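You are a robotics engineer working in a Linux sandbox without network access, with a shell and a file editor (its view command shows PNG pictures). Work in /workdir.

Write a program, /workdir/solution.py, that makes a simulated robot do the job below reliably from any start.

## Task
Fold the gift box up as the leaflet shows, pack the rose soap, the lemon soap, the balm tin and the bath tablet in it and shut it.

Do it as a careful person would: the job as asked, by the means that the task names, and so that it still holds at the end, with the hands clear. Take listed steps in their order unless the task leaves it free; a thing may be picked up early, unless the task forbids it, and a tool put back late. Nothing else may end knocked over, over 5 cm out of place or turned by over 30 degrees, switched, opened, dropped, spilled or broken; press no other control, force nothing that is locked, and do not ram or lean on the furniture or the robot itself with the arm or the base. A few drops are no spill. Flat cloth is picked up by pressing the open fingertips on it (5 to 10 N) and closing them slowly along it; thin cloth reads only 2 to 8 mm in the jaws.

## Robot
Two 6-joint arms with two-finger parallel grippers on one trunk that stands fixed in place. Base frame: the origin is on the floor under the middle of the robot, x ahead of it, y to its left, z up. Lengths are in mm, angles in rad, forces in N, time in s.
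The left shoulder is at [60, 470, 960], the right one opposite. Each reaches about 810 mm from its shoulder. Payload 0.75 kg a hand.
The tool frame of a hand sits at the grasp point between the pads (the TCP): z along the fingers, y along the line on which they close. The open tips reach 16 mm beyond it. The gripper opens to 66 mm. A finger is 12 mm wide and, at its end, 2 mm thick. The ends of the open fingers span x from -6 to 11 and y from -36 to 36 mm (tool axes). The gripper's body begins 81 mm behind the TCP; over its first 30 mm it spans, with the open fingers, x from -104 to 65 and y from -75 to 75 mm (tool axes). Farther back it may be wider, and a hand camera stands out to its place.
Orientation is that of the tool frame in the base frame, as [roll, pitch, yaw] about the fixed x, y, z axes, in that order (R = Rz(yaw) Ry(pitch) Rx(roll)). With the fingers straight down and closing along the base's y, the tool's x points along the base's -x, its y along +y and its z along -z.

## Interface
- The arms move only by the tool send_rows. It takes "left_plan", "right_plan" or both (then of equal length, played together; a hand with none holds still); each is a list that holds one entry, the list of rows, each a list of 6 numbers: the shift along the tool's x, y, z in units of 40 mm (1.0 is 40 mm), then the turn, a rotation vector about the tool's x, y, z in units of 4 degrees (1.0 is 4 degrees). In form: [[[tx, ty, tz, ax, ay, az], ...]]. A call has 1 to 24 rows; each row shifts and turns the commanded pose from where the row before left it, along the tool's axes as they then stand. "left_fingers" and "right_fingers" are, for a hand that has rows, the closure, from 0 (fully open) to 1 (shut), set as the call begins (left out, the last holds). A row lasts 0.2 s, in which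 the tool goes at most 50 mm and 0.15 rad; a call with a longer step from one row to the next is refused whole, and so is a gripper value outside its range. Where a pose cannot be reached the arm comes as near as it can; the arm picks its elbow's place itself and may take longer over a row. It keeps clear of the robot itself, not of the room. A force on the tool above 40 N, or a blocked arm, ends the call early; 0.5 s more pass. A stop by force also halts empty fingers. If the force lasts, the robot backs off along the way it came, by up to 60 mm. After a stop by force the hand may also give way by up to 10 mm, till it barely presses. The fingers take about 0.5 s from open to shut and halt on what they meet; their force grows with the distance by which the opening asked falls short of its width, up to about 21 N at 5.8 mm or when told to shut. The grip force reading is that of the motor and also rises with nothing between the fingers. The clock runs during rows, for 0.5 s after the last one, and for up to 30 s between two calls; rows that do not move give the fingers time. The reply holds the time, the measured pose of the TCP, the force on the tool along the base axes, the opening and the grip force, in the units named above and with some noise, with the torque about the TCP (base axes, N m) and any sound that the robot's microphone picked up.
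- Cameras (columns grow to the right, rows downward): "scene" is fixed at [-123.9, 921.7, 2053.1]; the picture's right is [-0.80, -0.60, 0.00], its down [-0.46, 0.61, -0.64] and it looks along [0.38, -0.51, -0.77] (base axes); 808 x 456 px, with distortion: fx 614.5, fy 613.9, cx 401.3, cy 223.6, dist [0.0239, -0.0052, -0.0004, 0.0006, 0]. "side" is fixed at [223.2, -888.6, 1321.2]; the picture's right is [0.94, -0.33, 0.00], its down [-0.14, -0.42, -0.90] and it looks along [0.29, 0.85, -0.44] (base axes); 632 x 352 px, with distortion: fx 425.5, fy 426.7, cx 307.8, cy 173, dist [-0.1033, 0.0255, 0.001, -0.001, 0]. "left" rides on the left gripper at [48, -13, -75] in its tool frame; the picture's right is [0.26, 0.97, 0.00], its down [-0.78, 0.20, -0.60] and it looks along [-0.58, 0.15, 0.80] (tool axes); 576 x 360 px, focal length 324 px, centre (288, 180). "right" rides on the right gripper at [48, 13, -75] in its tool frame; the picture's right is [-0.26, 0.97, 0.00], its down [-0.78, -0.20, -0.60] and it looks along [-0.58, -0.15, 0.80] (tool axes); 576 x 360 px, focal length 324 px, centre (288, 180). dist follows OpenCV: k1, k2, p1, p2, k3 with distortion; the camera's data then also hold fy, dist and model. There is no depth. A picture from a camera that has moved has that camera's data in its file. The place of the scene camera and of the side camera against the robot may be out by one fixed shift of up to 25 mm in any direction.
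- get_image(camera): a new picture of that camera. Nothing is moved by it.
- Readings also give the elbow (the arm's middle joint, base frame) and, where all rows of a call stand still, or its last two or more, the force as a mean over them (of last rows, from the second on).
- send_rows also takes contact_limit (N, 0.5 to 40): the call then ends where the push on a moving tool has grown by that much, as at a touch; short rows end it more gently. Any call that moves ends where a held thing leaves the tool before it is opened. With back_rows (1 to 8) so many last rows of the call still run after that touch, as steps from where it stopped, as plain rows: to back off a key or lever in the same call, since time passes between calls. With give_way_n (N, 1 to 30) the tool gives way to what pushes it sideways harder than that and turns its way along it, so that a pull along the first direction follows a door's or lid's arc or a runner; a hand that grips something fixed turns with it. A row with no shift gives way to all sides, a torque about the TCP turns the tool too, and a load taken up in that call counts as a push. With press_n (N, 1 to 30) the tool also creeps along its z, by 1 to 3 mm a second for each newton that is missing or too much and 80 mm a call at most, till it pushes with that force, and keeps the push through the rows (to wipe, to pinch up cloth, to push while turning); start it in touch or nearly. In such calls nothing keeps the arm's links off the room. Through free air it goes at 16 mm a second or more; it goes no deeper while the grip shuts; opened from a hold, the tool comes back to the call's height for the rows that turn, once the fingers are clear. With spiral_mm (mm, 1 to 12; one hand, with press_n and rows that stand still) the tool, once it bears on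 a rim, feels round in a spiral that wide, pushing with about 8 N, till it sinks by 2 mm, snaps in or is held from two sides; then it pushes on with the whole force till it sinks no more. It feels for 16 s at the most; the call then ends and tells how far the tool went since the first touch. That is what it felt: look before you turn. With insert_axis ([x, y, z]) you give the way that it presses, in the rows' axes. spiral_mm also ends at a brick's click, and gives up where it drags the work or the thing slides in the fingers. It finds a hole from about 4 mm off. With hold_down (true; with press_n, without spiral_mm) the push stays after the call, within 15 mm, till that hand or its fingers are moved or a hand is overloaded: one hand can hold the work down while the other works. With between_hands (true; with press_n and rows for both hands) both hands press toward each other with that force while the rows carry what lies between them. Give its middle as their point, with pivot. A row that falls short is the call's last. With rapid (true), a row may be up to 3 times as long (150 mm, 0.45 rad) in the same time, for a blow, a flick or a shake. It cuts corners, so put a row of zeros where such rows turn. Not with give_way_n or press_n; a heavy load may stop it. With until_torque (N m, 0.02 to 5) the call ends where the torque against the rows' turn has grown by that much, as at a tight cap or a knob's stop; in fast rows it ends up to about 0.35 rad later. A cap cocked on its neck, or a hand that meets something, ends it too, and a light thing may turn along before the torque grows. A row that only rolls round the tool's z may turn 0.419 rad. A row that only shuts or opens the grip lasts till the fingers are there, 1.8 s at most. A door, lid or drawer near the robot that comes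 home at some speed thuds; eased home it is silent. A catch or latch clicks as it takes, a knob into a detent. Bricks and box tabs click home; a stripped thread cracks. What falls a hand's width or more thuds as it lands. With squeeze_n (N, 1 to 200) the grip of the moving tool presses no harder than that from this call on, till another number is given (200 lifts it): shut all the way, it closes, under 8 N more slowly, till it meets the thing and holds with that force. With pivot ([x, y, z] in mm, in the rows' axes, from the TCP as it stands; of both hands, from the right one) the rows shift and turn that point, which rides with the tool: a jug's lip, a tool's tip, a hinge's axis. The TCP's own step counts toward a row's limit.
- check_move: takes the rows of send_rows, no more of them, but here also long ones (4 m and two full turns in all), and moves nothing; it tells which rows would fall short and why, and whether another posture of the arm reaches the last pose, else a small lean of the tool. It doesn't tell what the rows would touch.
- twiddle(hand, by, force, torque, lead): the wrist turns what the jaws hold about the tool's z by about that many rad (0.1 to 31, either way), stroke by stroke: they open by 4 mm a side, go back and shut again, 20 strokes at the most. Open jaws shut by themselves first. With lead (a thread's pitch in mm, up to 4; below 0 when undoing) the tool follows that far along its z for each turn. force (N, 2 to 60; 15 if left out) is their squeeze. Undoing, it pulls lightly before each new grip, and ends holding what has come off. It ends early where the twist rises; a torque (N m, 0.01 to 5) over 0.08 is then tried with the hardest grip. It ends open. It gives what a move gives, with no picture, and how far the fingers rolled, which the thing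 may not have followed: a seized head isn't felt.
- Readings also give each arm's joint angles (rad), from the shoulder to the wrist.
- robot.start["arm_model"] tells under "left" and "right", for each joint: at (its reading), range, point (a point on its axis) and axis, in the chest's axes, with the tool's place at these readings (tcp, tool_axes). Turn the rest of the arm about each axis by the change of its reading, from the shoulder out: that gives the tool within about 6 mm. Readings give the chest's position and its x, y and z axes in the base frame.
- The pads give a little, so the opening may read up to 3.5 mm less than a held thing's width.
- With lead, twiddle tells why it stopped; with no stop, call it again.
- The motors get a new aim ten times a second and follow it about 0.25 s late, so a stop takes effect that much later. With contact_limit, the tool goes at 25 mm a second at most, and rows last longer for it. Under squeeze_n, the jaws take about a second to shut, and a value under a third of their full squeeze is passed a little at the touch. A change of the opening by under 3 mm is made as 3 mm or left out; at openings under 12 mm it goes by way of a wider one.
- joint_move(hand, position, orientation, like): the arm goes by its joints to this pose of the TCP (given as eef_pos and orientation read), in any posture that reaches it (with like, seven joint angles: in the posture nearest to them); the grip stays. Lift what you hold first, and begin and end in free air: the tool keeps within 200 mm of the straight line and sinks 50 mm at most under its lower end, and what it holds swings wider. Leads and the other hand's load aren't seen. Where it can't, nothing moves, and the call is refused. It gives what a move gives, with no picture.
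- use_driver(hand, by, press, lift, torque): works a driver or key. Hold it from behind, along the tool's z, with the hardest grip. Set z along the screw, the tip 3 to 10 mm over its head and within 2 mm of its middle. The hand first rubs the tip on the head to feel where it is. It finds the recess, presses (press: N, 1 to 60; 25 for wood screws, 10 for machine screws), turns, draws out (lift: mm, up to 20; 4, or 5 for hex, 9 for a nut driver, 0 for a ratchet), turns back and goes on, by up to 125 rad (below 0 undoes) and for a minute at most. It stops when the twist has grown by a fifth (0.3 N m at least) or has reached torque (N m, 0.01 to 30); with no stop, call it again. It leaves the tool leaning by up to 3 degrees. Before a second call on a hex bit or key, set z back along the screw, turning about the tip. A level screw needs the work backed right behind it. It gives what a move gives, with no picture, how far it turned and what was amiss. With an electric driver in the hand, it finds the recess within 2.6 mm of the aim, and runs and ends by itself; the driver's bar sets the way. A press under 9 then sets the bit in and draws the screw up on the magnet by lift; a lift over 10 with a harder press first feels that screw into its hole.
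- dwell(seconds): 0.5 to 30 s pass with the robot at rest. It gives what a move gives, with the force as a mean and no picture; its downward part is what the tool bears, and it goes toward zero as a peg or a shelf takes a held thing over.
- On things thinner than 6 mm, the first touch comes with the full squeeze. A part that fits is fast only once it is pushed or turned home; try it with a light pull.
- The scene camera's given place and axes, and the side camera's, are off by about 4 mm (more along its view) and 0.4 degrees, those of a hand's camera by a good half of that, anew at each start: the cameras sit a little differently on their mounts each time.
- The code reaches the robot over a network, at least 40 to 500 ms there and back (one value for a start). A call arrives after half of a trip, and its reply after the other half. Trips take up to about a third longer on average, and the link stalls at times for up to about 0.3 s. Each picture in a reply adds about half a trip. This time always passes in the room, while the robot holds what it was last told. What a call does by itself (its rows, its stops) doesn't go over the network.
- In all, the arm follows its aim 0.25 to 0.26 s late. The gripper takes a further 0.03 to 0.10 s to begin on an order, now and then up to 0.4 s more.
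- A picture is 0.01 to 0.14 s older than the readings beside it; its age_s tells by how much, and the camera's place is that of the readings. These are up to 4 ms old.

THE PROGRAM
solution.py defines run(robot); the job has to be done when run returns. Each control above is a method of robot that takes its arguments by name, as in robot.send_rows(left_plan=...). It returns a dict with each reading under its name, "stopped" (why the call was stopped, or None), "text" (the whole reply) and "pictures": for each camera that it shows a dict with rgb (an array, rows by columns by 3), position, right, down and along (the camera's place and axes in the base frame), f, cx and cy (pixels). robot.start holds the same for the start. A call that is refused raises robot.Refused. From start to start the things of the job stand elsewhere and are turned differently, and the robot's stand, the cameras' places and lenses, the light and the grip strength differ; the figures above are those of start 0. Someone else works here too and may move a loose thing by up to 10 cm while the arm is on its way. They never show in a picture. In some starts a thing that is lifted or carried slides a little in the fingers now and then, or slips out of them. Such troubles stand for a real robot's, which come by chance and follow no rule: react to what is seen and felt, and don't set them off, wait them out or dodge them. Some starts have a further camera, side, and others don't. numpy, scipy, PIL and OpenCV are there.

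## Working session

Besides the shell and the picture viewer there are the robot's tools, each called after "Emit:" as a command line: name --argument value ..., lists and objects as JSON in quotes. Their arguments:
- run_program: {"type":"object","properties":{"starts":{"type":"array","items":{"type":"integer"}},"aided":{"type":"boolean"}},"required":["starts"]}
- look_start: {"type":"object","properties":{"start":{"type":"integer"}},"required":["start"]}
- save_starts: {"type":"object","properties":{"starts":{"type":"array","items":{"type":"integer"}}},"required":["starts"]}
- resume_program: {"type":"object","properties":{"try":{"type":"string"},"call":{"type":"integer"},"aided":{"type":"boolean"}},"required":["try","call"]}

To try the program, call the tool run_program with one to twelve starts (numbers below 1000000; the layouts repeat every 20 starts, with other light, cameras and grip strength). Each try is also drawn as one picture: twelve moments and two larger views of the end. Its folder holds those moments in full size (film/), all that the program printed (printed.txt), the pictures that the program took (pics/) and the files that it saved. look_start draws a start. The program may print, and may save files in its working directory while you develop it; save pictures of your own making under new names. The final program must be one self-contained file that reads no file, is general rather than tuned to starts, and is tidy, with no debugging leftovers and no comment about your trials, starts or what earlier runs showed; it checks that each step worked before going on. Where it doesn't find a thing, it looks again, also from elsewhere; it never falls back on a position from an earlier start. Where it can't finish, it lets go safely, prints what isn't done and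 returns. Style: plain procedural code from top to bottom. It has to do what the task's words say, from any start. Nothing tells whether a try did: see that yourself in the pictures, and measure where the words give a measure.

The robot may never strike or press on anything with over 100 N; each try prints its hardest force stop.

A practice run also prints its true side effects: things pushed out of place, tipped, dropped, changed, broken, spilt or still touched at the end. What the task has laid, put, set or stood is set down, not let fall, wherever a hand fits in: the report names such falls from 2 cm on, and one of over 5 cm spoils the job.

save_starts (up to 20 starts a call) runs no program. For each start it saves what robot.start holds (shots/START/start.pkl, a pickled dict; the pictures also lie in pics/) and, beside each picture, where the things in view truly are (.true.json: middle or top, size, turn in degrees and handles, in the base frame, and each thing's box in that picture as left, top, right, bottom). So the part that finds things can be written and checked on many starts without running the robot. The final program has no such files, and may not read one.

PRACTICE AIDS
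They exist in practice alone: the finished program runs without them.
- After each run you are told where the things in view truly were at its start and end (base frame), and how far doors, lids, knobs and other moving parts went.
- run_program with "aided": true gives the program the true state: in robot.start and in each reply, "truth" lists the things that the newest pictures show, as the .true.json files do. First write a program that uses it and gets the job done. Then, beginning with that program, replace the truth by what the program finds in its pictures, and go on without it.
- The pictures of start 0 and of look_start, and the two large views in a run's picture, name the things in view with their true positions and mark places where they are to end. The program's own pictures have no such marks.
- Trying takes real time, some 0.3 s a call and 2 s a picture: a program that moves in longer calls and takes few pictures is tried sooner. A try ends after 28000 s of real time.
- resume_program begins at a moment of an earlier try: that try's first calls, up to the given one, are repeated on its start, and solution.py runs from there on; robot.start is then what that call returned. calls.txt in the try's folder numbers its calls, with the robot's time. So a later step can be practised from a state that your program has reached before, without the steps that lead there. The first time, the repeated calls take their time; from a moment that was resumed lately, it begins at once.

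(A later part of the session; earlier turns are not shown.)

```bash
cd /workdir && cat src/4_things.py
```

```text
# ---------------------------------------------------------------- the toiletries and the counter

# Hue and its tolerance, least saturation, and the length and width of the coloured part without its rounded edges.
THINGS = {'rose soap': (334, 30, 0.06, 51, 35), 'lemon soap': (55, 14, 0.17, 49.5, 34),
          'balm tin': (220, 14, 0.22, 33, 33), 'bath tablet': (281, 28, 0.13, 40, 40)}
THING_HEIGHT = 18


def washed_out(shot):
    return (shot.rgb.min(2) > 190) & (shot.rgb.max(2) > 245)


def coloured(shot, name, margin=0):
    """The pixels that have a thing's colour once the picture's greys are made grey, and the glare that they enclose."""
    hue, tolerance, least = THINGS[name][:3]
    grey = shot.rgb[(shot.card < 0) & (np.ptp(shot.rgb, axis=2) < 0.18 * shot.light) & ~washed_out(shot)]
    balance = np.median(grey / grey.mean(1, keepdims=True), 0) if len(grey) > 500 else 1
    rgb = cv2.GaussianBlur(shot.rgb, (0, 0), 0.8 * (shot.name in HANDS) + 0.01) / 255
    hsv = cv2.cvtColor(np.float32(np.where(rgb > 0.985, 1, np.minimum(rgb / balance, 1))), cv2.COLOR_RGB2HSV)
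    mask = (np.abs((hsv[..., 0] - hue + 180) % 360 - 180) < tolerance) & (hsv[..., 1] > least + margin) & (hsv[..., 2] > 0.2)
    patches, hulls = cv2.morphologyEx(np.uint8(mask), cv2.MORPH_OPEN, np.ones((2, 2))), np.zeros(mask.shape, np.uint8)
    joint = np.ones((21 if shot.name in HANDS else 5,) * 2)
    for contour in cv2.findContours(cv2.dilate(patches, joint), cv2.RETR_EXTERNAL, cv2.CHAIN_APPROX_SIMPLE)[0]:
        cv2.fillConvexPoly(hulls, cv2.convexHull(contour), 1)
    return mask | (cv2.erode(hulls, joint) > 0) & washed_out(shot)


def bare_metal(shot, margin=0):
    """The pixels that are grey and far smoother than the speckled counter, like the tin's bottom."""
    grain = cv2.blur(np.abs(shot.light - cv2.GaussianBlur(shot.light, (0, 0), 1.5)), (5, 5))
    grey = (np.ptp(shot.rgb, axis=2) < 0.18 * shot.light) & (shot.light > 60)
    smooth = grey & (grain < (0.5 - 2 * margin) * np.median(grain[grey])) if grey.any() else grey
    return cv2.dilate(cv2.morphologyEx(np.uint8(smooth), cv2.MORPH_OPEN, np.ones((7, 7))), np.ones((5, 5))) > 0


def shows(shot, pixels, points):
    return sample(np.float32(pixels), project(shot, shot.camera, points)) > 0.5


def spot(shot, name, middle, reach, upturned=False):
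    """Where a thing lies within reach of a point on the counter: its place and the heading of its length, or None."""
    if upturned and (name != 'balm tin' or shot.name not in HANDS):  # only the tin looks different from below
        return None
    (length, width), cell = THINGS[name][3:], 1 if reach < 200 else 2
    grid, contours = counter_grid(middle, reach, cell), []
    for margin in (0, 0.06, 0.12):  # the stricter ones leave out the tint that a thing casts on the counter
        pixels = bare_metal(shot, margin) if upturned else coloured(shot, name, margin)
        mask = shows(shot, pixels, grid + THING_HEIGHT * Z)
        if name != 'balm tin':  # the others are coloured down to the counter
            mask &= shows(shot, pixels, grid + Z)
        mask = cv2.morphologyEx(np.uint8(mask), cv2.MORPH_OPEN, np.ones((3, 3)))
        mask = cv2.morphologyEx(mask, cv2.MORPH_CLOSE, np.ones((1 + 12 // cell,) * 2))
        contours += cv2.findContours(mask, cv2.RETR_EXTERNAL, cv2.CHAIN_APPROX_NONE)[0]
    best, depth = (0.3 if shot.name in HANDS else 0.6, None), 262 if upturned else 305
    lookalikes = [place[:2] for other, (place, _) in world.things.items() if upturned and other != name]
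    for contour in contours:
        points = grid[contour[:, 0, 1], contour[:, 0, 0], :2].astype(np.float32)
        centre, (a, b), heading = cv2.minAreaRect(points)
        area = cv2.contourArea(points) / (length * width * (0.95 if length > width else 0.785))
        misfit = abs(max(a, b) / length - 1) + abs(min(a, b) / width - 1) + abs(area - 1) / 2
        if misfit < best[0] and 0 < centre[0] - world.edge < depth and all(np.linalg.norm(p - centre) > 28 for p in lookalikes):
            best = (misfit, (np.array([*centre, middle[2]]), heading + 90 * (a < b) if length > width else None))
    return best[1]


def postures(name):
    """Points round a thing's coloured part as it lies, stands on its side and stands on its end, its top then facing x."""
    length, width = THINGS[name][3:]
    rim = [unit(a) for a in range(0, 360, 20)] if length == width else [(1, 1), (1, -1), (-1, -1), (-1, 1)]
    body = np.array([(u, v, w) for u, v in rim for w in ((1,) if name == 'balm tin' else (1, -1))]) * (length, width, THING_HEIGHT) / 2
    return body + THING_HEIGHT / 2 * Z, body[:, (2, 0, 1)] + girth(name) / 2 * Z, body[:, (2, 1, 0)] + max(length, girth(name)) / 2 * Z


def spot_standing(shots, name, middle, reach):
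    """Where the pictures show a thing standing on its edge rather than lying: its place and the heading that it faces, or None."""
    grid, views = counter_grid(middle, reach, 1.5), []

    def outline(eye, points):  # as the camera sees them against the counter
        return cv2.convexHull(np.float32(eye + (points - eye) * (middle[2] - eye[2]) / (points[:, 2:] - eye[2]))[:, :2].copy())

    def match(eye, patch, points):
        place = middle
        for _ in range(3):
            model = outline(eye, place + points)
            place = place + np.r_[(patch.min(0) + patch.max(0) - model.min(0) - model.max(0))[0], 0] * 0.45
        common = cv2.intersectConvexConvex(patch, model)[0]
        return common / (cv2.contourArea(patch) + cv2.contourArea(model) - common), *place

    for shot in shots:
        mask = cv2.morphologyEx(np.uint8(shows(shot, coloured(shot, name), grid)), cv2.MORPH_OPEN, np.ones((3, 3)))
        patches = [outline(shot.camera[0], grid[contour[:, 0, 1], contour[:, 0, 0]])
                   for contour in cv2.findContours(mask, cv2.RETR_EXTERNAL, cv2.CHAIN_APPROX_SIMPLE)[0]]
        patches = [patch for patch in patches if 250 < cv2.contourArea(patch) < 7000]
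        if patches:
            views.append((shot.camera[0], patches))
    best = (0.7, None)
    for heading in range(0, 360, 10) if views else ():
        R = turn(Z, heading)
        for standing, points in enumerate(postures(name)):
            fits = np.array([max(match(eye, patch, points @ R.T) for patch in patches) for eye, patches in views])
            overlap, place = fits[:, 0].mean() - np.ptp(fits[:, 1:], axis=0).max() / 200, fits[:, 1:].mean(0)
            turned_away = name == 'balm tin' and any((eye - place) @ R[:, 0] < 0 for eye, _ in views)
            score = (overlap - 0.02) * (not turned_away) if standing else overlap * len(views) / len(shots)
            if score > best[0] and 0 < place[0] - world.edge < 305:
                best = (score, (place, heading) if standing else None)
    return best[1]


def find_edge(shots):
    """The x of the counter's front edge, where its speckled stone begins."""
    grid = counter_grid(box_frame()[1] - (160, 0, 0), 330, 2)[125:200]
    votes = np.zeros(len(grid))
    for shot in shots:
        pixels = project(shot, camera_pose(shot, world.state), grid)
        light, card = sample(shot.light, pixels), sample(shot.card, pixels)
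        speckle = cv2.blur(np.abs(np.diff(light, axis=1, prepend=0)), (9, 1)) / (light + 20)
        for i in range(7, len(grid) - 7):
            stone, floor = slice(i, i + 6), slice(i - 7, i - 1)
            votes[i] += np.sum((card[stone].mean(0) < -0.6) & (card[floor].max(0) < 0.5) & (light[floor].min(0) > 0)
                               & (speckle[stone].min(0) > 1.5 * np.median(speckle[floor], 0))
                               & (light[i:i + 2].mean(0) > 1.12 * light[i - 3:i - 1].mean(0)))
    if votes.max() < 20:
        raise Failed("the counter's edge was not found")
    return grid[np.argmax(votes), 0, 0] - 1


def glance(name):
    shot = take_picture(name)
    shot.camera = camera_pose(shot, world.state)
    return shot


def on_counter(x, y):
    return np.array([x, y, box_frame()[1][2]])


def find_things(names, y):
    """Notes where things lie, looking along the counter with the left hand's camera, first at y, and with the scene camera."""
    missing, shots = list(names), []
    for camera, shift in (('left', 0), ('scene', 0), ('left', 120), ('left', -150), ('left', -300), ('scene', 0)):
        middle = on_counter(world.edge + 130, np.clip(y + shift, -150, 520))
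        if camera == 'left':
            travel('left', viewpoint('left', in_box(middle), aim(heading_to('left', in_box(middle)), 15), 320), 170, width=FULL_WIDTH)
        else:
            park('left', 700)
        shots.append(glance(camera))
        for name in list(missing):
            found = spot(shots[-1], name, middle, 400)
            if found:
                world.things[name] = found
                missing.remove(name)
        if not missing:
            return
    for name in missing:
        sightings = (spot_standing([shot], name, on_counter(world.edge + 130, 150), 450) for shot in shots)
        if any(seen and lay_flat(name, seen[0]) for seen in sightings):
            continue
        sightings = list(filter(None, (spot(shot, name, middle, 400, upturned=True) for shot in shots)))
        if not sightings:
            raise Failed(f'the {name} was not found')
        world.things[name] = min(sightings, key=lambda one: sum(np.linalg.norm(one[0] - other[0]) for other in sightings))


def girth(name):
    return 36 if 'soap' in name else 41.5


def thing_stop(place, heading, lean, height):
    """The left hand's stop at a height over a thing's underside, leaning along and across its length, which points along heading."""
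    R = turn(Z, heading - 90) @ turn(Y, lean[1]) @ turn(X, -lean[0]) @ aim(0, 0, 90)
    return place + (height - low_corner(R)[2] + 22 * abs(R[2, 1])) * Z + 8 * R[:, 2] * (1, 1, 0), R, NONE


def finger_room(name, heading):
    """How far the open fingers round a thing stay from the other things and from what stands at the back of the counter."""
    place, across = world.things[name][0], np.r_[unit(heading + 90), 0]
    gaps = [np.linalg.norm(place + side * across - world.things[other][0]) - 30 for other in THINGS if other != name for side in (-32, 32)]
    return min(*gaps, world.edge + 275 - place[0] - 62 * abs(across[0]))


def grasp_for(name, goal):
    """The heading and the least lean at which the left hand reaches both a thing and its goal."""
    place, heading = world.things[name]
    if heading is None:
        headings = sorted(range(90, 191, 20), key=lambda h: -min(finger_room(name, h), 0))
    else:
        headings = sorted(heading % 180 + np.array([0, -180, 180]), key=lambda h: abs(h - 100))
    easy = [(along, 0) for along in range(8, 40, 4)]
    stretched = [(along, across) for across in (0, -7, 7, -14, 14) for along in range(8, 48, 4)]
    for choice, leans, room in ((headings[:3], easy, 0.08), (headings, stretched, 0.04)):
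        for lean in leans:
            for heading in choice:
                stops = [thing_stop(*where, lean, height) for where in ((place, heading), goal) for height in (3, 70)]
                if all(reachable('left', stop, room) for stop in stops):
                    return heading, lean
    raise Failed(f'the {name} is out of reach')


def lay_flat(name, place):
    """Looks at a place from several sides and, if the thing stands there on its edge, tips it over. Tells whether it did."""
    shots = []
    for heading in (-85, -40, 5, 50):
        travel('left', viewpoint('left', in_box(place), aim(heading, 15), 240), 150, width=FULL_WIDTH)
        shots.append(glance('left'))
    seen = spot_standing(shots, name, place, 110)
    if not seen:
        return False
    place, facing = seen

    def room(way):
        landing = place + 45 * way
        return min(landing[0] - world.edge, world.edge + 300 - landing[0], np.abs(in_box(landing)).max() - 70,
                   *(np.linalg.norm(landing - world.things[other][0]) - 20 for other in world.things if other != name))

    back = -np.r_[unit(facing), 0]
    way = back if name == 'balm tin' else max((back, -back), key=room)  # the tin is to lie with its label up
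    if place[0] + 60 * way[0] < world.edge:
        raise Failed(f"the {name} stands too near the counter's edge")
    world.things[name] = place, facing + 90
    heading, lean = grasp_for(name, (place, 90))
    travel('left', thing_stop(place - 32 * way, heading, lean, 70), 110, width=0)
    move('left', [thing_stop(place + along * way, heading, lean, height) for along, height in ((-32, 27), (14, 27), (4, 70))], step=5)
    world.things[name] = place + 30 * way, facing + 90 if 'soap' in name else None
    return True


def draw_nearer(name):
    """Slides a thing under the pressed fingertips away from what stands at the back, to make room for the open fingers."""
    place, heading = world.things[name]
    goal = on_counter(world.edge + 190, place[1])
    R = stretched_tool('left', in_box(place) + 45 * Z, 25)

    def stop(point, height, force=NONE):
        return at(in_box(point) + height * Z - low_corner(R), R, force)

    travel('left', stop(place, 45), 100, width=14)
    move('left', [stop(place, THING_HEIGHT + 3), stop(place, THING_HEIGHT, -9 * Z)], step=6, rest=1)
    move('left', [stop(goal, THING_HEIGHT, -9 * Z - 4 * X), stop(goal, THING_HEIGHT), stop(goal, 50)], step=8)
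    world.things[name] = goal, heading


def pick(name, goal):
    """Takes a thing in the left hand, looking at it from just above first. Returns how it is held, or None if it is not."""
    for ahead, height in ((25, 75), (10, 110), (40, 85)):
        if world.things[name][0][0] > world.edge + 222:
            draw_nearer(name)
        place, (heading, lean) = world.things[name][0], grasp_for(name, goal)
        ahead += height * max(lean[0] - 12, 0) / 45  # so that the thing stays in the picture
        travel('left', thing_stop(place + ahead * np.r_[unit(heading), 0], heading, lean, height), 90, width=FULL_WIDTH)
        shot = glance('left')
        found = spot(shot, name, place, 130)
        if (not found or spot_standing([shot], name, place, 130)) and lay_flat(name, found[0] if found else place):
            return None
        found = found or spot(shot, name, place, 130, upturned=True)
        if not found:
            find_things([name], place[1])
            continue
        world.things[name] = found
        if np.linalg.norm(found[0] - place) < 20:
            break
    else:
        travel('left', thing_stop(world.things[name][0], *grasp_for(name, goal), 75), 90)
    place, (heading, lean) = world.things[name][0], grasp_for(name, goal)
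    size = girth(name)
    move('left', [thing_stop(place, heading, lean, height) for height in (70, 35, 3)], width=size + 20, step=12, rest=1)
    if abs(grip('left', 0, 5, squeeze_n=10) - size + 1) < 5:
        return place, heading, lean
    grip('left', FULL_WIDTH, squeeze_n=200)
    move('left', [thing_stop(place, heading, lean, 60)])
    lay_flat(name, place)
    return None


def shift_thing(name, goal, clearance):
    """Tries once to set a thing down at goal (place, heading), carrying it no higher than it must, and notes where it ends."""
    held = pick(name, goal)
    if not held:
        return
    (place, heading, lean), size = held, world.reply['left_opening']
    way = [thing_stop(place, heading, lean, 3 + clearance), thing_stop(*goal, lean, 3 + clearance - (goal[0] - place)[2]),
           thing_stop(*goal, lean, 14), thing_stop(*goal, lean, 2)]
    try:
        move('left', way, step=20, rest=1, slip_ends=True)
        landed = felt_tip('left')[2] < in_box(way[-1][0])[2] + 11
    except Failed:
        landed = False
    kept = world.reply['left_opening'] > size - 8
    if kept and not landed:
        move('left', [here('left', clearance * Z), way[0], thing_stop(place, heading, lean, 2)], step=12, rest=1)
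    grip('left', min(size + 16, FULL_WIDTH), squeeze_n=200)
    move('left', [here('left', 60 * Z)])
    if kept and landed:
        world.things[name] = goal[0], None if world.things[name][1] is None else goal[1]
    else:
        find_things([name], (place + goal[0])[1] / 2)


def clear_things(line):
    """Puts the things that lie where the box is to be folded beyond a line on the left."""
    spots = [on_counter(world.edge + x, line + y) for x, y in ((200, 25), (160, 80), (120, 25), (45, 25), (80, 80), (160, 25), (82, 25))]
    for _ in range(12):
        in_the_way = [name for name in THINGS if world.things[name][0][1] < line]
        if not in_the_way:
            park('left')
            return
        name = max(in_the_way, key=lambda name: world.things[name][0][1])
        others = np.array([world.things[other][0] for other in THINGS if other != name])
        shift_thing(name, (max(spots, key=lambda p: min(np.linalg.norm(others - p, axis=1).min(), 60)), 90), 27)
    raise Failed('no room could be made for folding')
```

```bash
cd /workdir && cat src/*.py > solution.py && python3 -m py_compile solution.py && cp solution.py dev/clean_v10.py && cp -r src dev/src_v10 && awk 'length>140' solution.py | wc -l; wc -l solution.py
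```

```text
0
1815 solution.py
```

Emit:
run_program --starts '[154,160,161,162,163,164,165,166,167,168,169]'

```text
start 154: the program ran to its end; ended at 1003 s after 439 calls; force stops 0; side effects: none; picture: runs/154_start154/film.png
truly, at the start (base frame, mm): gift box middle [510.0, -100.0, 839.0], turned 180.0 degrees; rose soap middle [527.0, 222.0, 847.0], turned -68.0 degrees; gift box inside top [510.0, -102.0, 841.0], turned 180.0 degrees; lemon soap middle [448.0, 119.0, 847.0], turned -87.0 degrees; balm tin middle [534.0, 134.0, 847.0], turned 6.0 degrees; bath tablet middle [451.0, 233.0, 847.0], turned -2.0 degrees; gift box right side middle [412.0, -100.0, 839.0], turned to 0.0 degrees (shut 90.0, open 0.0); gift box right front ear middle [412.0, 5.0, 839.0], turned to -0.0 degrees (shut 90.0, open 0.0); gift box right back ear middle [412.0, -203.0, 839.0], turned to 0.0 degrees (shut 90.0, open 0.0); gift box front wall middle [510.0, 3.0, 839.0], turned to -0.0 degrees (shut 90.0, open 0.0); gift box back wall middle [510.0, -204.0, 839.0], turned to -0.0 degrees (shut 90.0, open 0.0); gift box wall top middle [510.0, 28.0, 839.0], turned to 0.0 degrees (shut 90.0, open 0.0); gift box inner wall middle [510.0, 52.0, 839.0], turned to 0.0 degrees (shut 90.0, open 0.0); gift box right lid wing middle [422.0, -304.0, 839.0], turned to 0.0 degrees (shut 90.0, open 0.0); UV steriliser start button middle [643.0, 300.0, 868.0], slid to -0.0 (shut 0.0, open 2.0); gift box left side middle [608.0, -100.0, 839.0], turned to 0.0 degrees (shut 90.0, open 0.0)
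truly, at the end (base frame, mm): gift box middle [443.0, 64.0, 839.0], turned -178.0 degrees; rose soap middle [472.0, 31.0, 850.0], turned -89.0 degrees; gift box inside top [443.0, 63.0, 841.0], turned -178.0 degrees; lemon soap middle [412.0, 27.0, 850.0], turned -88.0 degrees; balm tin middle [411.0, 88.0, 850.0], turned -11.0 degrees; bath tablet middle [471.0, 91.0, 850.0], turned -1.0 degrees; gift box right front ear middle [391.0, 141.0, 861.0], turned to 89.5 degrees (shut 90.0, open 0.0); gift box wall top middle [441.0, 143.0, 883.0], turned to 90.2 degrees (shut 90.0, open 0.0); gift box front wall middle [441.0, 146.0, 861.0], turned to 89.3 degrees (shut 90.0, open 0.0); gift box inner wall middle [441.0, 139.0, 861.0], turned to 88.9 degrees (shut 90.0, open 0.0); gift box lid flap middle [441.0, 135.0, 865.0], turned to 86.4 degrees (shut 90.0, open 0.0); gift box left front ear middle [491.0, 144.0, 861.0], turned to 89.5 degrees (shut 90.0, open 0.0); wax pot's bail middle [675.0, -430.0, 899.0], turned to -0.0 degrees (shut 0.0, open 180.0); gift box right side middle [366.0, 62.0, 861.0], turned to 89.1 degrees (shut 90.0, open 0.0); gift box right lid wing middle [371.0, 58.0, 866.0], turned to 90.4 degrees (shut 90.0, open 0.0)
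truly, parts that move: gift box right side turns from 90 (shut) to 0 (open) degrees: 0 at the start, 0 to 157.9 on the way, 89.1 at the end; gift box right front ear turns from 90 (shut) to 0 (open) degrees: -0 at the start, -68.7 to 162.5 on the way, 89.5 at the end; gift box right back ear turns from 90 (shut) to 0 (open) degrees: 0 at the start, -65.1 to 167 on the way, 89.3 at the end; gift box front wall turns from 90 (shut) to 0 (open) degrees: -0 at the start, -0 to 91.4 on the way, 89.3 at the end; gift box back wall turns from 90 (shut) to 0 (open) degrees: -0 at the start, -1.3 to 90.6 on the way, 86.9 at the end; gift box wall top turns from 90 (shut) to 0 (open) degrees: 0 at the start, 0 to 106.9 on the way, 90.2 at the end; gift box inner wall turns from 90 (shut) to 0 (open) degrees: 0 at the start, 0 to 98.5 on the way, 88.9 at the end; gift box right lid wing turns from 90 (shut) to 0 (open) degrees: 0 at the start, 0 to 172 on the way, 90.4 at the end
The box is folded, packed and shut.

start 160: the program ran to its end; ended at 1088 s after 437 calls; force stops 0; side effects: none; picture: runs/154_start160/film.png
truly, at the start (base frame, mm): gift box middle [532.0, -156.0, 839.0], turned -173.0 degrees; rose soap middle [555.0, 175.0, 847.0], turned -71.0 degrees; gift box inside top [532.0, -158.0, 841.0], turned -173.0 degrees; lemon soap middle [451.0, 73.0, 847.0], turned -69.0 degrees; balm tin middle [529.0, 85.0, 847.0], turned -6.0 degrees; bath tablet middle [468.0, 184.0, 847.0], turned 10.0 degrees; gift box right side middle [435.0, -168.0, 839.0], turned to 0.0 degrees (shut 90.0, open 0.0); gift box right front ear middle [422.0, -64.0, 839.0], turned to -0.0 degrees (shut 90.0, open 0.0); gift box right back ear middle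 [448.0, -270.0, 839.0], turned to 0.0 degrees (shut 90.0, open 0.0); gift box front wall middle [519.0, -54.0, 839.0], turned to -0.0 degrees (shut 90.0, open 0.0); gift box wall top middle [516.0, -29.0, 839.0], turned to 0.0 degrees (shut 90.0, open 0.0); gift box back wall middle [545.0, -258.0, 839.0], turned to -0.0 degrees (shut 90.0, open 0.0); gift box right lid wing middle [470.0, -370.0, 839.0], turned to 0.0 degrees (shut 90.0, open 0.0); gift box inner wall middle [513.0, -5.0, 839.0], turned to 0.0 degrees (shut 90.0, open 0.0); gift box lid middle [557.0, -356.0, 839.0], turned to 0.0 degrees (shut 90.0, open 0.0); gift box left side middle [630.0, -144.0, 839.0], turned to 0.0 degrees (shut 90.0, open 0.0)
truly, at the end (base frame, mm): gift box middle [445.0, 59.0, 839.0], turned -179.0 degrees; rose soap middle [474.0, 25.0, 850.0], turned -89.0 degrees; gift box inside top [445.0, 57.0, 841.0], turned -179.0 degrees; lemon soap middle [414.0, 26.0, 850.0], turned -88.0 degrees; balm tin middle [413.0, 84.0, 850.0], turned -25.0 degrees; bath tablet middle [471.0, 87.0, 850.0], turned 11.0 degrees; gift box right front ear middle [394.0, 136.0, 861.0], turned to 89.5 degrees (shut 90.0, open 0.0); gift box wall top middle [443.0, 137.0, 883.0], turned to 88.0 degrees (shut 90.0, open 0.0); gift box front wall middle [443.0, 141.0, 861.0], turned to 89.4 degrees (shut 90.0, open 0.0); gift box inner wall middle [443.0, 134.0, 862.0], turned to 92.6 degrees (shut 90.0, open 0.0); gift box lid flap middle [443.0, 131.0, 865.0], turned to 88.3 degrees (shut 90.0, open 0.0); gift box left front ear middle [493.0, 138.0, 861.0], turned to 89.5 degrees (shut 90.0, open 0.0); wax pot's bail middle [675.0, -480.0, 899.0], turned to -0.0 degrees (shut 0.0, open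 180.0); gift box right side middle [368.0, 57.0, 861.0], turned to 89.0 degrees (shut 90.0, open 0.0); gift box right lid wing middle [373.0, 55.0, 866.0], turned to 91.5 degrees (shut 90.0, open 0.0)
truly, parts that move: gift box right side turns from 90 (shut) to 0 (open) degrees: 0 at the start, 0 to 158.4 on the way, 89 at the end; gift box right front ear turns from 90 (shut) to 0 (open) degrees: -0 at the start, -70.6 to 167 on the way, 89.5 at the end; gift box right back ear turns from 90 (shut) to 0 (open) degrees: 0 at the start, -65.2 to 164.7 on the way, 89.5 at the end; gift box front wall turns from 90 (shut) to 0 (open) degrees: -0 at the start, -0 to 90.8 on the way, 89.4 at the end; gift box wall top turns from 90 (shut) to 0 (open) degrees: 0 at the start, -0.1 to 112.1 on the way, 88 at the end; gift box back wall turns from 90 (shut) to 0 (open) degrees: -0 at the start, -1.3 to 90.6 on the way, 89.8 at the end; gift box right lid wing turns from 90 (shut) to 0 (open) degrees: 0 at the start, 0 to 172 on the way, 91.5 at the end; gift box inner wall turns from 90 (shut) to 0 (open) degrees: 0 at the start, 0 to 100 on the way, 92.6 at the end
The box is folded, packed and shut.

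start 161: the program ran to its end; ended at 1106 s after 439 calls; force stops 0; side effects: none; picture: runs/154_start161/film.png
truly, at the start (base frame, mm): gift box middle [529.0, -156.0, 839.0], turned -172.0 degrees; rose soap middle [530.0, 162.0, 847.0], turned -100.0 degrees; gift box inside top [529.0, -158.0, 841.0], turned -172.0 degrees; lemon soap middle [453.0, 98.0, 847.0], turned -86.0 degrees; balm tin middle [557.0, 71.0, 847.0], turned 4.0 degrees; bath tablet middle [455.0, 170.0, 847.0], turned 14.0 degrees; gift box right front ear middle [418.0, -64.0, 839.0], turned to -0.0 degrees (shut 90.0, open 0.0); gift box right side middle [432.0, -169.0, 839.0], turned to 0.0 degrees (shut 90.0, open 0.0); gift box front wall middle [516.0, -54.0, 839.0], turned to -0.0 degrees (shut 90.0, open 0.0); gift box wall top middle [512.0, -29.0, 839.0], turned to 0.0 degrees (shut 90.0, open 0.0); gift box right back ear middle [446.0, -271.0, 839.0], turned to 0.0 degrees (shut 90.0, open 0.0); gift box inner wall middle [509.0, -5.0, 839.0], turned to 0.0 degrees (shut 90.0, open 0.0); gift box back wall middle [543.0, -258.0, 839.0], turned to -0.0 degrees (shut 90.0, open 0.0); UV steriliser start button middle [644.0, 250.0, 868.0], slid to -0.0 (shut 0.0, open 2.0); gift box right lid wing middle [469.0, -370.0, 839.0], turned to 0.0 degrees (shut 90.0, open 0.0); gift box left front ear middle [612.0, -39.0, 839.0], turned to -0.0 degrees (shut 90.0, open 0.0)
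truly, at the end (base frame, mm): gift box middle [441.0, 61.0, 839.0], turned -179.0 degrees; rose soap middle [471.0, 28.0, 850.0], turned -89.0 degrees; gift box inside top [441.0, 59.0, 841.0], turned -179.0 degrees; lemon soap middle [411.0, 27.0, 850.0], turned -90.0 degrees; balm tin middle [410.0, 85.0, 850.0], turned -35.0 degrees; bath tablet middle [470.0, 88.0, 850.0], turned 14.0 degrees; gift box right front ear middle [390.0, 139.0, 861.0], turned to 89.5 degrees (shut 90.0, open 0.0); gift box wall top middle [440.0, 140.0, 883.0], turned to 89.4 degrees (shut 90.0, open 0.0); gift box front wall middle [440.0, 143.0, 861.0], turned to 89.4 degrees (shut 90.0, open 0.0); gift box inner wall middle [440.0, 136.0, 861.0], turned to 91.2 degrees (shut 90.0, open 0.0); gift box lid flap middle [440.0, 132.0, 865.0], turned to 84.8 degrees (shut 90.0, open 0.0); gift box left front ear middle [490.0, 140.0, 861.0], turned to 89.5 degrees (shut 90.0, open 0.0); gift box right side middle [364.0, 60.0, 861.0], turned to 89.1 degrees (shut 90.0, open 0.0); gift box right lid wing middle [369.0, 56.0, 866.0], turned to 90.2 degrees (shut 90.0, open 0.0); wax pot's bail middle [675.0, -480.0, 899.0], turned to -0.0 degrees (shut 0.0, open 180.0)
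truly, parts that move: gift box right front ear turns from 90 (shut) to 0 (open) degrees: -0 at the start, -68.4 to 164.7 on the way, 89.5 at the end; gift box right side turns from 90 (shut) to 0 (open) degrees: 0 at the start, 0 to 157.8 on the way, 89.1 at the end; gift box front wall turns from 90 (shut) to 0 (open) degrees: -0 at the start, -0 to 90.2 on the way, 89.4 at the end; gift box wall top turns from 90 (shut) to 0 (open) degrees: 0 at the start, 0 to 113 on the way, 89.4 at the end; gift box right back ear turns from 90 (shut) to 0 (open) degrees: 0 at the start, -64.8 to 166.1 on the way, 89.4 at the end; gift box inner wall turns from 90 (shut) to 0 (open) degrees: 0 at the start, 0 to 107.3 on the way, 91.2 at the end; gift box back wall turns from 90 (shut) to 0 (open) degrees: -0 at the start, -1.4 to 90.6 on the way, 87 at the end; UV steriliser start button slides from 0 (shut) to 2 (open) mm: -0 at the start, -0 to -0 on the way, -0 at the end
The box is folded, packed and shut.

start 162: the program ran to its end; ended at 956 s after 407 calls; force stops 0; side effects: none; picture: runs/154_start162/film.png
truly, at the start (base frame, mm): gift box middle [384.0, -101.0, 839.0], turned -171.0 degrees; rose soap middle [444.0, 224.0, 847.0], turned -110.0 degrees; gift box inside top [384.0, -103.0, 841.0], turned -171.0 degrees; lemon soap middle [360.0, 144.0, 847.0], turned -77.0 degrees; balm tin middle [444.0, 143.0, 847.0], turned 8.0 degrees; bath tablet middle [351.0, 236.0, 847.0], turned -13.0 degrees; gift box right side middle [287.0, -117.0, 839.0], turned to 0.0 degrees (shut 90.0, open 0.0); gift box right front ear middle [271.0, -12.0, 839.0], turned to -0.0 degrees (shut 90.0, open 0.0); gift box front wall middle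 [368.0, 1.0, 839.0], turned to -0.0 degrees (shut 90.0, open 0.0); gift box wall top middle [364.0, 25.0, 839.0], turned to 0.0 degrees (shut 90.0, open 0.0); gift box right back ear middle [303.0, -218.0, 839.0], turned to 0.0 degrees (shut 90.0, open 0.0); gift box inner wall middle [361.0, 49.0, 839.0], turned to 0.0 degrees (shut 90.0, open 0.0); gift box back wall middle [400.0, -204.0, 839.0], turned to -0.0 degrees (shut 90.0, open 0.0); gift box left side middle [481.0, -86.0, 839.0], turned to 0.0 degrees (shut 90.0, open 0.0); gift box left front ear middle [465.0, 18.0, 839.0], turned to -0.0 degrees (shut 90.0, open 0.0); gift box left back ear middle [496.0, -188.0, 839.0], turned to 0.0 degrees (shut 90.0, open 0.0)
truly, at the end (base frame, mm): gift box middle [391.0, 64.0, 839.0], turned -179.0 degrees; rose soap middle [422.0, 34.0, 850.0], turned -90.0 degrees; gift box inside top [391.0, 63.0, 841.0], turned -179.0 degrees; lemon soap middle [362.0, 30.0, 850.0], turned -89.0 degrees; balm tin middle [360.0, 87.0, 850.0], turned 10.0 degrees; bath tablet middle [420.0, 90.0, 850.0], turned -11.0 degrees; wax pot's bail middle [575.0, -430.0, 899.0], turned to -0.0 degrees (shut 0.0, open 180.0); UV steriliser start button middle [543.0, 300.0, 868.0], slid to -0.0 (shut 0.0, open 2.0); gift box right front ear middle [340.0, 142.0, 861.0], turned to 89.5 degrees (shut 90.0, open 0.0); gift box wall top middle [390.0, 143.0, 883.0], turned to 86.0 degrees (shut 90.0, open 0.0); UV steriliser lid middle [599.0, 370.0, 905.0], turned to -0.0 degrees (shut 0.0, open 105.0); gift box front wall middle [389.0, 146.0, 861.0], turned to 89.4 degrees (shut 90.0, open 0.0); gift box inner wall middle [390.0, 140.0, 862.0], turned to 94.6 degrees (shut 90.0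, open 0.0); gift box lid flap middle [390.0, 135.0, 866.0], turned to 85.0 degrees (shut 90.0, open 0.0); gift box left front ear middle [439.0, 143.0, 861.0], turned to 89.5 degrees (shut 90.0, open 0.0); UV steriliser middle [600.0, 370.0, 868.0], turned -90.0 degrees
truly, parts that move: gift box right side turns from 90 (shut) to 0 (open) degrees: 0 at the start, 0 to 157.7 on the way, 89.1 at the end; gift box right front ear turns from 90 (shut) to 0 (open) degrees: -0 at the start, -68.3 to 162.9 on the way, 89.5 at the end; gift box front wall turns from 90 (shut) to 0 (open) degrees: -0 at the start, -0 to 91.3 on the way, 89.4 at the end; gift box wall top turns from 90 (shut) to 0 (open) degrees: 0 at the start, 0 to 117.8 on the way, 86 at the end; gift box right back ear turns from 90 (shut) to 0 (open) degrees: 0 at the start, -64.2 to 168.5 on the way, 89.3 at the end; gift box inner wall turns from 90 (shut) to 0 (open) degrees: 0 at the start, 0 to 110.4 on the way, 94.6 at the end; gift box back wall turns from 90 (shut) to 0 (open) degrees: -0 at the start, -1.5 to 90.6 on the way, 86.9 at the end; gift box left side turns from 90 (shut) to 0 (open) degrees: 0 at the start, 0 to 156.6 on the way, 89.1 at the end
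The box is folded, packed and shut.

start 163: the program ran to its end; ended at 1057 s after 433 calls; force stops 0; side effects: none; picture: runs/154_start163/film.png
truly, at the start (base frame, mm): gift box middle [382.0, -101.0, 839.0], turned -176.0 degrees; rose soap middle [408.0, 237.0, 847.0], turned -88.0 degrees; gift box inside top [382.0, -102.0, 841.0], turned -176.0 degrees; lemon soap middle [317.0, 146.0, 847.0], turned -88.0 degrees; balm tin middle [408.0, 141.0, 847.0], turned 4.0 degrees; bath tablet middle [307.0, 236.0, 847.0], turned -11.0 degrees; gift box right front ear middle [277.0, -2.0, 839.0], turned to -0.0 degrees (shut 90.0, open 0.0); gift box right side middle [284.0, -107.0, 839.0], turned to 0.0 degrees (shut 90.0, open 0.0); gift box front wall middle [375.0, 2.0, 839.0], turned to -0.0 degrees (shut 90.0, open 0.0); gift box wall top middle [374.0, 27.0, 839.0], turned to 0.0 degrees (shut 90.0, open 0.0); gift box inner wall middle [372.0, 52.0, 839.0], turned to 0.0 degrees (shut 90.0, open 0.0); gift box right back ear middle [292.0, -210.0, 839.0], turned to 0.0 degrees (shut 90.0, open 0.0); gift box back wall middle [389.0, -204.0, 839.0], turned to -0.0 degrees (shut 90.0, open 0.0); gift box left front ear middle [473.0, 11.0, 839.0], turned to -0.0 degrees (shut 90.0, open 0.0); gift box left side middle [480.0, -94.0, 839.0], turned to 0.0 degrees (shut 90.0, open 0.0); gift box leaflet middle [586.0, -16.0, 977.0], turned -90.0 degrees
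truly, at the end (base frame, mm): gift box middle [342.0, 58.0, 839.0], turned 180.0 degrees; rose soap middle [372.0, 26.0, 850.0], turned -90.0 degrees; gift box inside top [342.0, 56.0, 841.0], turned 180.0 degrees; lemon soap middle [312.0, 26.0, 850.0], turned -90.0 degrees; balm tin middle [312.0, 83.0, 850.0], turned 6.0 degrees; bath tablet middle [372.0, 85.0, 850.0], turned -10.0 degrees; wax pot's bail middle [525.0, -430.0, 899.0], turned to -0.0 degrees (shut 0.0, open 180.0); UV steriliser start button middle [493.0, 300.0, 868.0], slid to -0.0 (shut 0.0, open 2.0); UV steriliser lid middle [549.0, 370.0, 905.0], turned to -0.0 degrees (shut 0.0, open 105.0); gift box wall top middle [343.0, 136.0, 883.0], turned to 88.9 degrees (shut 90.0, open 0.0); UV steriliser middle [550.0, 370.0, 868.0], turned -90.0 degrees; gift box right front ear middle [293.0, 137.0, 861.0], turned to 89.5 degrees (shut 90.0, open 0.0); wax pot middle [560.0, -430.0, 871.0], turned -90.0 degrees; gift box front wall middle [343.0, 140.0, 861.0], turned to 89.4 degrees (shut 90.0, open 0.0); gift box inner wall middle [343.0, 133.0, 861.0], turned to 91.7 degrees (shut 90.0, open 0.0); gift box lid flap middle [343.0, 129.0, 865.0], turned to 86.6 degrees (shut 90.0, open 0.0)
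truly, parts that move: gift box right front ear turns from 90 (shut) to 0 (open) degrees: -0 at the start, -67.7 to 165 on the way, 89.5 at the end; gift box right side turns from 90 (shut) to 0 (open) degrees: 0 at the start, 0 to 157.6 on the way, 89 at the end; gift box front wall turns from 90 (shut) to 0 (open) degrees: -0 at the start, -0 to 91.1 on the way, 89.4 at the end; gift box wall top turns from 90 (shut) to 0 (open) degrees: 0 at the start, -0.1 to 118.9 on the way, 88.9 at the end; gift box inner wall turns from 90 (shut) to 0 (open) degrees: 0 at the start, 0 to 108.6 on the way, 91.7 at the end; gift box right back ear turns from 90 (shut) to 0 (open) degrees: 0 at the start, -64.3 to 167.5 on the way, 89.5 at the end; gift box back wall turns from 90 (shut) to 0 (open) degrees: -0 at the start, -1.4 to 90.6 on the way, 89.1 at the end; gift box left front ear turns from 90 (shut) to 0 (open) degrees: -0 at the start, -74 to 164.6 on the way, 89.5 at the end
The box is folded, packed and shut.

start 164: the program ran to its end; ended at 1141 s after 440 calls; force stops 0; side effects: none; picture: runs/154_start164/film.png
truly, at the start (base frame, mm): gift box middle [335.0, -254.0, 839.0], turned -169.0 degrees; rose soap middle [393.0, 54.0, 847.0], turned -87.0 degrees; gift box inside top [335.0, -255.0, 841.0], turned -169.0 degrees; lemon soap middle [304.0, -17.0, 847.0], turned -83.0 degrees; balm tin middle [404.0, -11.0, 847.0], turned 5.0 degrees; bath tablet middle [320.0, 83.0, 847.0], turned -5.0 degrees; gift box inner wall middle [307.0, -104.0, 839.0], turned to 0.0 degrees (shut 90.0, open 0.0); UV steriliser start button middle [493.0, 150.0, 868.0], slid to -0.0 (shut 0.0, open 2.0); gift box wall top middle [311.0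, -128.0, 839.0], turned to 0.0 degrees (shut 90.0, open 0.0); gift box front wall middle [316.0, -152.0, 839.0], turned to -0.0 degrees (shut 90.0, open 0.0); gift box right front ear middle [219.0, -168.0, 839.0], turned to -0.0 degrees (shut 90.0, open 0.0); gift box right side middle [238.0, -272.0, 839.0], turned to 0.0 degrees (shut 90.0, open 0.0); gift box left front ear middle [412.0, -132.0, 839.0], turned to -0.0 degrees (shut 90.0, open 0.0); gift box left side middle [431.0, -236.0, 839.0], turned to 0.0 degrees (shut 90.0, open 0.0); UV steriliser lid middle [549.0, 220.0, 905.0], turned to -0.0 degrees (shut 0.0, open 105.0); gift box back wall middle [354.0, -355.0, 839.0], turned to -0.0 degrees (shut 90.0, open 0.0)
truly, at the end (base frame, mm): gift box middle [344.0, 56.0, 839.0], turned -180.0 degrees; rose soap middle [372.0, 23.0, 850.0], turned -90.0 degrees; gift box inside top [344.0, 54.0, 841.0], turned -180.0 degrees; lemon soap middle [311.0, 22.0, 850.0], turned -90.0 degrees; balm tin middle [312.0, 81.0, 850.0], turned 9.0 degrees; bath tablet middle [371.0, 83.0, 850.0], turned -6.0 degrees; wax pot's bail middle [525.0, -580.0, 899.0], turned to -0.0 degrees (shut 0.0, open 180.0); gift box wall top middle [343.0, 134.0, 883.0], turned to 88.1 degrees (shut 90.0, open 0.0); gift box right front ear middle [294.0, 134.0, 861.0], turned to 89.5 degrees (shut 90.0, open 0.0); gift box front wall middle [343.0, 137.0, 861.0], turned to 89.4 degrees (shut 90.0, open 0.0); gift box inner wall middle [343.0, 131.0, 861.0], turned to 92.5 degrees (shut 90.0, open 0.0); gift box lid flap middle [343.0, 126.0, 865.0], turned to 85.0 degrees (shut 90.0, open 0.0); UV steriliser lid middle [549.0, 220.0, 905.0], turned to -0.0 degrees (shut 0.0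, open 105.0); gift box left front ear middle [393.0, 134.0, 861.0], turned to 89.5 degrees (shut 90.0, open 0.0); spectacles middle [580.0, -450.0, 848.0], turned -90.0 degrees; steamer nozzle middle [646.0, -350.0, 1003.0], turned to -0.0 degrees (shut 0.0, open 30.0)
truly, parts that move: gift box inner wall turns from 90 (shut) to 0 (open) degrees: 0 at the start, 0 to 109.5 on the way, 92.5 at the end; UV steriliser start button slides from 0 (shut) to 2 (open) mm: -0 at the start, -0 to -0 on the way, -0 at the end; gift box wall top turns from 90 (shut) to 0 (open) degrees: 0 at the start, -0.1 to 119.1 on the way, 88.1 at the end; gift box front wall turns from 90 (shut) to 0 (open) degrees: -0 at the start, -0 to 90.7 on the way, 89.4 at the end; gift box right front ear turns from 90 (shut) to 0 (open) degrees: -0 at the start, -67.5 to 165.2 on the way, 89.5 at the end; gift box right side turns from 90 (shut) to 0 (open) degrees: 0 at the start, 0 to 157.4 on the way, 89.1 at the end; gift box left front ear turns from 90 (shut) to 0 (open) degrees: -0 at the start, -73.5 to 163.6 on the way, 89.5 at the end; gift box left side turns from 90 (shut) to 0 (open) degrees: 0 at the start, 0 to 159.5 on the way, 89.7 at the end
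The box is folded, packed and shut.

start 165: the program ran to its end; ended at 913 s after 404 calls; force stops 0; side effects: none; picture: runs/154_start165/film.png
truly, at the start (base frame, mm): gift box middle [410.0, -100.0, 839.0], turned 180.0 degrees; rose soap middle [441.0, 216.0, 847.0], turned -105.0 degrees; gift box inside top [410.0, -102.0, 841.0], turned 180.0 degrees; lemon soap middle [341.0, 139.0, 847.0], turned -80.0 degrees; balm tin middle [426.0, 142.0, 847.0], turned -7.0 degrees; bath tablet middle [355.0, 224.0, 847.0], turned -4.0 degrees; UV steriliser start button middle [543.0, 300.0, 868.0], slid to -0.0 (shut 0.0, open 2.0); gift box right side middle [312.0, -100.0, 839.0], turned to 0.0 degrees (shut 90.0, open 0.0); gift box right front ear middle [312.0, 5.0, 839.0], turned to -0.0 degrees (shut 90.0, open 0.0); UV steriliser lid middle [599.0, 370.0, 905.0], turned to -0.0 degrees (shut 0.0, open 105.0); gift box front wall middle [410.0, 3.0, 839.0], turned to -0.0 degrees (shut 90.0, open 0.0); gift box wall top middle [410.0, 28.0, 839.0], turned to 0.0 degrees (shut 90.0, open 0.0); gift box right back ear middle [312.0, -203.0, 839.0], turned to 0.0 degrees (shut 90.0, open 0.0); UV steriliser middle [600.0, 370.0, 868.0], turned -90.0 degrees; gift box inner wall middle [410.0, 52.0, 839.0], turned to 0.0 degrees (shut 90.0, open 0.0); gift box back wall middle [410.0, -204.0, 839.0], turned to -0.0 degrees (shut 90.0, open 0.0)
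truly, at the end (base frame, mm): gift box middle [394.0, 54.0, 839.0], turned 179.0 degrees; rose soap middle [423.0, 24.0, 850.0], turned -91.0 degrees; gift box inside top [394.0, 52.0, 841.0], turned 179.0 degrees; lemon soap middle [364.0, 23.0, 850.0], turned -90.0 degrees; balm tin middle [363.0, 81.0, 850.0], turned -7.0 degrees; bath tablet middle [424.0, 86.0, 850.0], turned -5.0 degrees; wax pot's bail middle [575.0, -430.0, 899.0], turned to -0.0 degrees (shut 0.0, open 180.0); UV steriliser lid middle [599.0, 370.0, 905.0], turned to -0.0 degrees (shut 0.0, open 105.0); gift box right front ear middle [346.0, 133.0, 861.0], turned to 89.5 degrees (shut 90.0, open 0.0); gift box wall top middle [396.0, 132.0, 882.0], turned to 90.7 degrees (shut 90.0, open 0.0); gift box front wall middle [396.0, 136.0, 861.0], turned to 89.3 degrees (shut 90.0, open 0.0); gift box inner wall middle [396.0, 129.0, 861.0], turned to 88.3 degrees (shut 90.0, open 0.0); gift box lid flap middle [396.0, 124.0, 861.0], turned to 85.1 degrees (shut 90.0, open 0.0); UV steriliser middle [600.0, 370.0, 868.0], turned -90.0 degrees; gift box left front ear middle [445.0, 131.0, 861.0], turned to 89.5 degrees (shut 90.0, open 0.0); wax pot middle [610.0, -430.0, 871.0], turned -90.0 degrees
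truly, parts that move: UV steriliser start button slides from 0 (shut) to 2 (open) mm: -0 at the start, -0 to -0 on the way, -0 at the end; gift box right side turns from 90 (shut) to 0 (open) degrees: 0 at the start, 0 to 158.4 on the way, 89.4 at the end; gift box right front ear turns from 90 (shut) to 0 (open) degrees: -0 at the start, -70.7 to 166.1 on the way, 89.5 at the end; UV steriliser lid turns from 0 (shut) to 105 (open) degrees: -0 at the start, -0 to -0 on the way, -0 at the end; gift box front wall turns from 90 (shut) to 0 (open) degrees: -0 at the start, -0 to 90.9 on the way, 89.3 at the end; gift box wall top turns from 90 (shut) to 0 (open) degrees: 0 at the start, 0 to 107.2 on the way, 90.7 at the end; gift box right back ear turns from 90 (shut) to 0 (open) degrees: 0 at the start, -65.2 to 166 on the way, 89.3 at the end; gift box inner wall turns from 90 (shut) to 0 (open) degrees: 0 at the start, 0 to 110.8 on the way, 88.3 at the end
The box is folded, packed and shut.

start 166: the program ran to its end; ended at 1379 s after 529 calls; force stops 0; side effects: none; picture: runs/154_start166/film.png
truly, at the start (base frame, mm): gift box middle [366.0, -205.0, 839.0], turned -176.0 degrees; rose soap middle [400.0, 134.0, 847.0], turned -86.0 degrees; gift box inside top [366.0, -207.0, 841.0], turned -176.0 degrees; lemon soap middle [323.0, 42.0, 847.0], turned -84.0 degrees; balm tin middle [392.0, 39.0, 847.0], turned 3.0 degrees; bath tablet middle [321.0, 109.0, 847.0], turned 4.0 degrees; gift box right side middle [268.0, -212.0, 839.0], turned to 0.0 degrees (shut 90.0, open 0.0); gift box right front ear middle [261.0, -107.0, 839.0], turned to -0.0 degrees (shut 90.0, open 0.0); gift box front wall middle [359.0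, -102.0, 839.0], turned to -0.0 degrees (shut 90.0, open 0.0); gift box wall top middle [357.0, -77.0, 839.0], turned to 0.0 degrees (shut 90.0, open 0.0); gift box inner wall middle [355.0, -53.0, 839.0], turned to 0.0 degrees (shut 90.0, open 0.0); gift box right back ear middle [276.0, -314.0, 839.0], turned to 0.0 degrees (shut 90.0, open 0.0); gift box back wall middle [374.0, -308.0, 839.0], turned to -0.0 degrees (shut 90.0, open 0.0); gift box left side middle [464.0, -198.0, 839.0], turned to 0.0 degrees (shut 90.0, open 0.0); gift box left front ear middle [456.0, -93.0, 839.0], turned to -0.0 degrees (shut 90.0, open 0.0); gift box leaflet middle [586.0, -116.0, 977.0], turned -90.0 degrees
truly, at the end (base frame, mm): gift box middle [337.0, 53.0, 839.0], turned 180.0 degrees; rose soap middle [368.0, 24.0, 850.0], turned -89.0 degrees; gift box inside top [337.0, 52.0, 841.0], turned 180.0 degrees; lemon soap middle [308.0, 23.0, 850.0], turned -90.0 degrees; balm tin middle [305.0, 78.0, 850.0], turned 7.0 degrees; bath tablet middle [367.0, 80.0, 850.0], turned -174.0 degrees; wax pot's bail middle [525.0, -530.0, 899.0], turned to -0.0 degrees (shut 0.0, open 180.0); gift box wall top middle [337.0, 132.0, 883.0], turned to 86.9 degrees (shut 90.0, open 0.0); UV steriliser lid middle [549.0, 270.0, 905.0], turned to -0.0 degrees (shut 0.0, open 105.0); gift box right front ear middle [288.0, 132.0, 861.0], turned to 89.5 degrees (shut 90.0, open 0.0); gift box front wall middle [337.0, 135.0, 861.0], turned to 89.4 degrees (shut 90.0, open 0.0); wax pot middle [560.0, -530.0, 871.0], turned -90.0 degrees; gift box inner wall middle [337.0, 129.0, 862.0], turned to 93.7 degrees (shut 90.0, open 0.0); gift box lid flap middle [337.0, 124.0, 866.0],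 turned to 85.1 degrees (shut 90.0, open 0.0); spectacles middle [580.0, -400.0, 848.0], turned -90.0 degrees; UV steriliser start button middle [494.0, 200.0, 868.0], slid to -0.0 (shut 0.0, open 2.0)
truly, parts that move: gift box right side turns from 90 (shut) to 0 (open) degrees: 0 at the start, 0 to 157.3 on the way, 89.1 at the end; gift box right front ear turns from 90 (shut) to 0 (open) degrees: -0 at the start, -67.2 to 164.4 on the way, 89.5 at the end; gift box front wall turns from 90 (shut) to 0 (open) degrees: -0 at the start, -0 to 90.8 on the way, 89.4 at the end; gift box wall top turns from 90 (shut) to 0 (open) degrees: 0 at the start, 0 to 117.2 on the way, 86.9 at the end; gift box inner wall turns from 90 (shut) to 0 (open) degrees: 0 at the start, 0 to 110.6 on the way, 93.7 at the end; gift box right back ear turns from 90 (shut) to 0 (open) degrees: 0 at the start, -60.9 to 166.2 on the way, 89.3 at the end; gift box back wall turns from 90 (shut) to 0 (open) degrees: -0 at the start, -1.6 to 90.6 on the way, 86.9 at the end; gift box left side turns from 90 (shut) to 0 (open) degrees: 0 at the start, 0 to 159.8 on the way, 88.8 at the end
The box is folded, packed and shut.

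start 167: the program ran to its end; ended at 1114 s after 415 calls; force stops 0; side effects: none; picture: runs/154_start167/film.png
truly, at the start (base frame, mm): gift box middle [410.0, -200.0, 839.0], turned 180.0 degrees; rose soap middle [425.0, 133.0, 847.0], turned -74.0 degrees; gift box inside top [410.0, -202.0, 841.0], turned 180.0 degrees; lemon soap middle [355.0, 33.0, 847.0], turned -89.0 degrees; balm tin middle [439.0, 38.0, 847.0], turned -26.0 degrees; bath tablet middle [354.0, 130.0, 847.0], turned -15.0 degrees; gift box right side middle [312.0, -200.0, 839.0], turned to 0.0 degrees (shut 90.0, open 0.0); gift box right front ear middle [312.0, -95.0, 839.0], turned to -0.0 degrees (shut 90.0, open 0.0); gift box front wall middle [410.0, -97.0, 839.0], turned to -0.0 degrees (shut 90.0, open 0.0); gift box wall top middle [410.0, -72.0, 839.0], turned to 0.0 degrees (shut 90.0, open 0.0); gift box inner wall middle [410.0, -48.0, 839.0], turned to 0.0 degrees (shut 90.0, open 0.0); gift box right back ear middle [312.0, -303.0, 839.0], turned to 0.0 degrees (shut 90.0, open 0.0); gift box back wall middle [410.0, -304.0, 839.0], turned to -0.0 degrees (shut 90.0, open 0.0); gift box left side middle [508.0, -200.0, 839.0], turned to 0.0 degrees (shut 90.0, open 0.0); gift box left front ear middle [508.0, -95.0, 839.0], turned to -0.0 degrees (shut 90.0, open 0.0); gift box left back ear middle [508.0, -303.0, 839.0], turned to 0.0 degrees (shut 90.0, open 0.0)
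truly, at the end (base frame, mm): gift box middle [382.0, 59.0, 839.0], turned -177.0 degrees; rose soap middle [412.0, 30.0, 850.0], turned -88.0 degrees; gift box inside top [382.0, 57.0, 841.0], turned -177.0 degrees; lemon soap middle [350.0, 21.0, 850.0], turned -87.0 degrees; balm tin middle [348.0, 81.0, 850.0], turned -25.0 degrees; bath tablet middle [407.0, 87.0, 850.0], turned -9.0 degrees; wax pot's bail middle [575.0, -530.0, 899.0], turned to -0.0 degrees (shut 0.0, open 180.0); gift box wall top middle [379.0, 137.0, 883.0], turned to 85.2 degrees (shut 90.0, open 0.0); gift box right front ear middle [329.0, 135.0, 861.0], turned to 89.5 degrees (shut 90.0, open 0.0); gift box front wall middle [379.0, 141.0, 861.0], turned to 89.4 degrees (shut 90.0, open 0.0); gift box inner wall middle [379.0, 134.0, 862.0], turned to 95.4 degrees (shut 90.0, open 0.0); gift box lid flap middle [379.0, 130.0, 866.0], turned to 85.3 degrees (shut 90.0, open 0.0); gift box left front ear middle [429.0, 139.0, 861.0], turned to 89.5 degrees (shut 90.0, open 0.0); UV steriliser lid middle [599.0, 270.0, 905.0], turned to -0.0 degrees (shut 0.0, open 105.0); wax pot middle [610.0, -530.0, 871.0], turned -90.0 degrees; UV steriliser start button middle [543.0, 200.0, 868.0], slid to -0.0 (shut 0.0, open 2.0)
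truly, parts that move: gift box right side turns from 90 (shut) to 0 (open) degrees: 0 at the start, 0 to 158 on the way, 89 at the end; gift box right front ear turns from 90 (shut) to 0 (open) degrees: -0 at the start, -69.6 to 165.1 on the way, 89.5 at the end; gift box front wall turns from 90 (shut) to 0 (open) degrees: -0 at the start, -0 to 90.8 on the way, 89.4 at the end; gift box wall top turns from 90 (shut) to 0 (open) degrees: 0 at the start, -0.1 to 113.2 on the way, 85.2 at the end; gift box inner wall turns from 90 (shut) to 0 (open) degrees: 0 at the start, -0.1 to 111.5 on the way, 95.4 at the end; gift box right back ear turns from 90 (shut) to 0 (open) degrees: 0 at the start, -64 to 165.3 on the way, 89.2 at the end; gift box back wall turns from 90 (shut) to 0 (open) degrees: -0 at the start, -1.5 to 90.6 on the way, 86.6 at the end; gift box left side turns from 90 (shut) to 0 (open) degrees: 0 at the start, 0 to 159.1 on the way, 88.7 at the end
The box is folded, packed and shut.

start 168: the program ran to its end; ended at 978 s after 413 calls; force stops 0; side effects: none; picture: runs/154_start168/film.png
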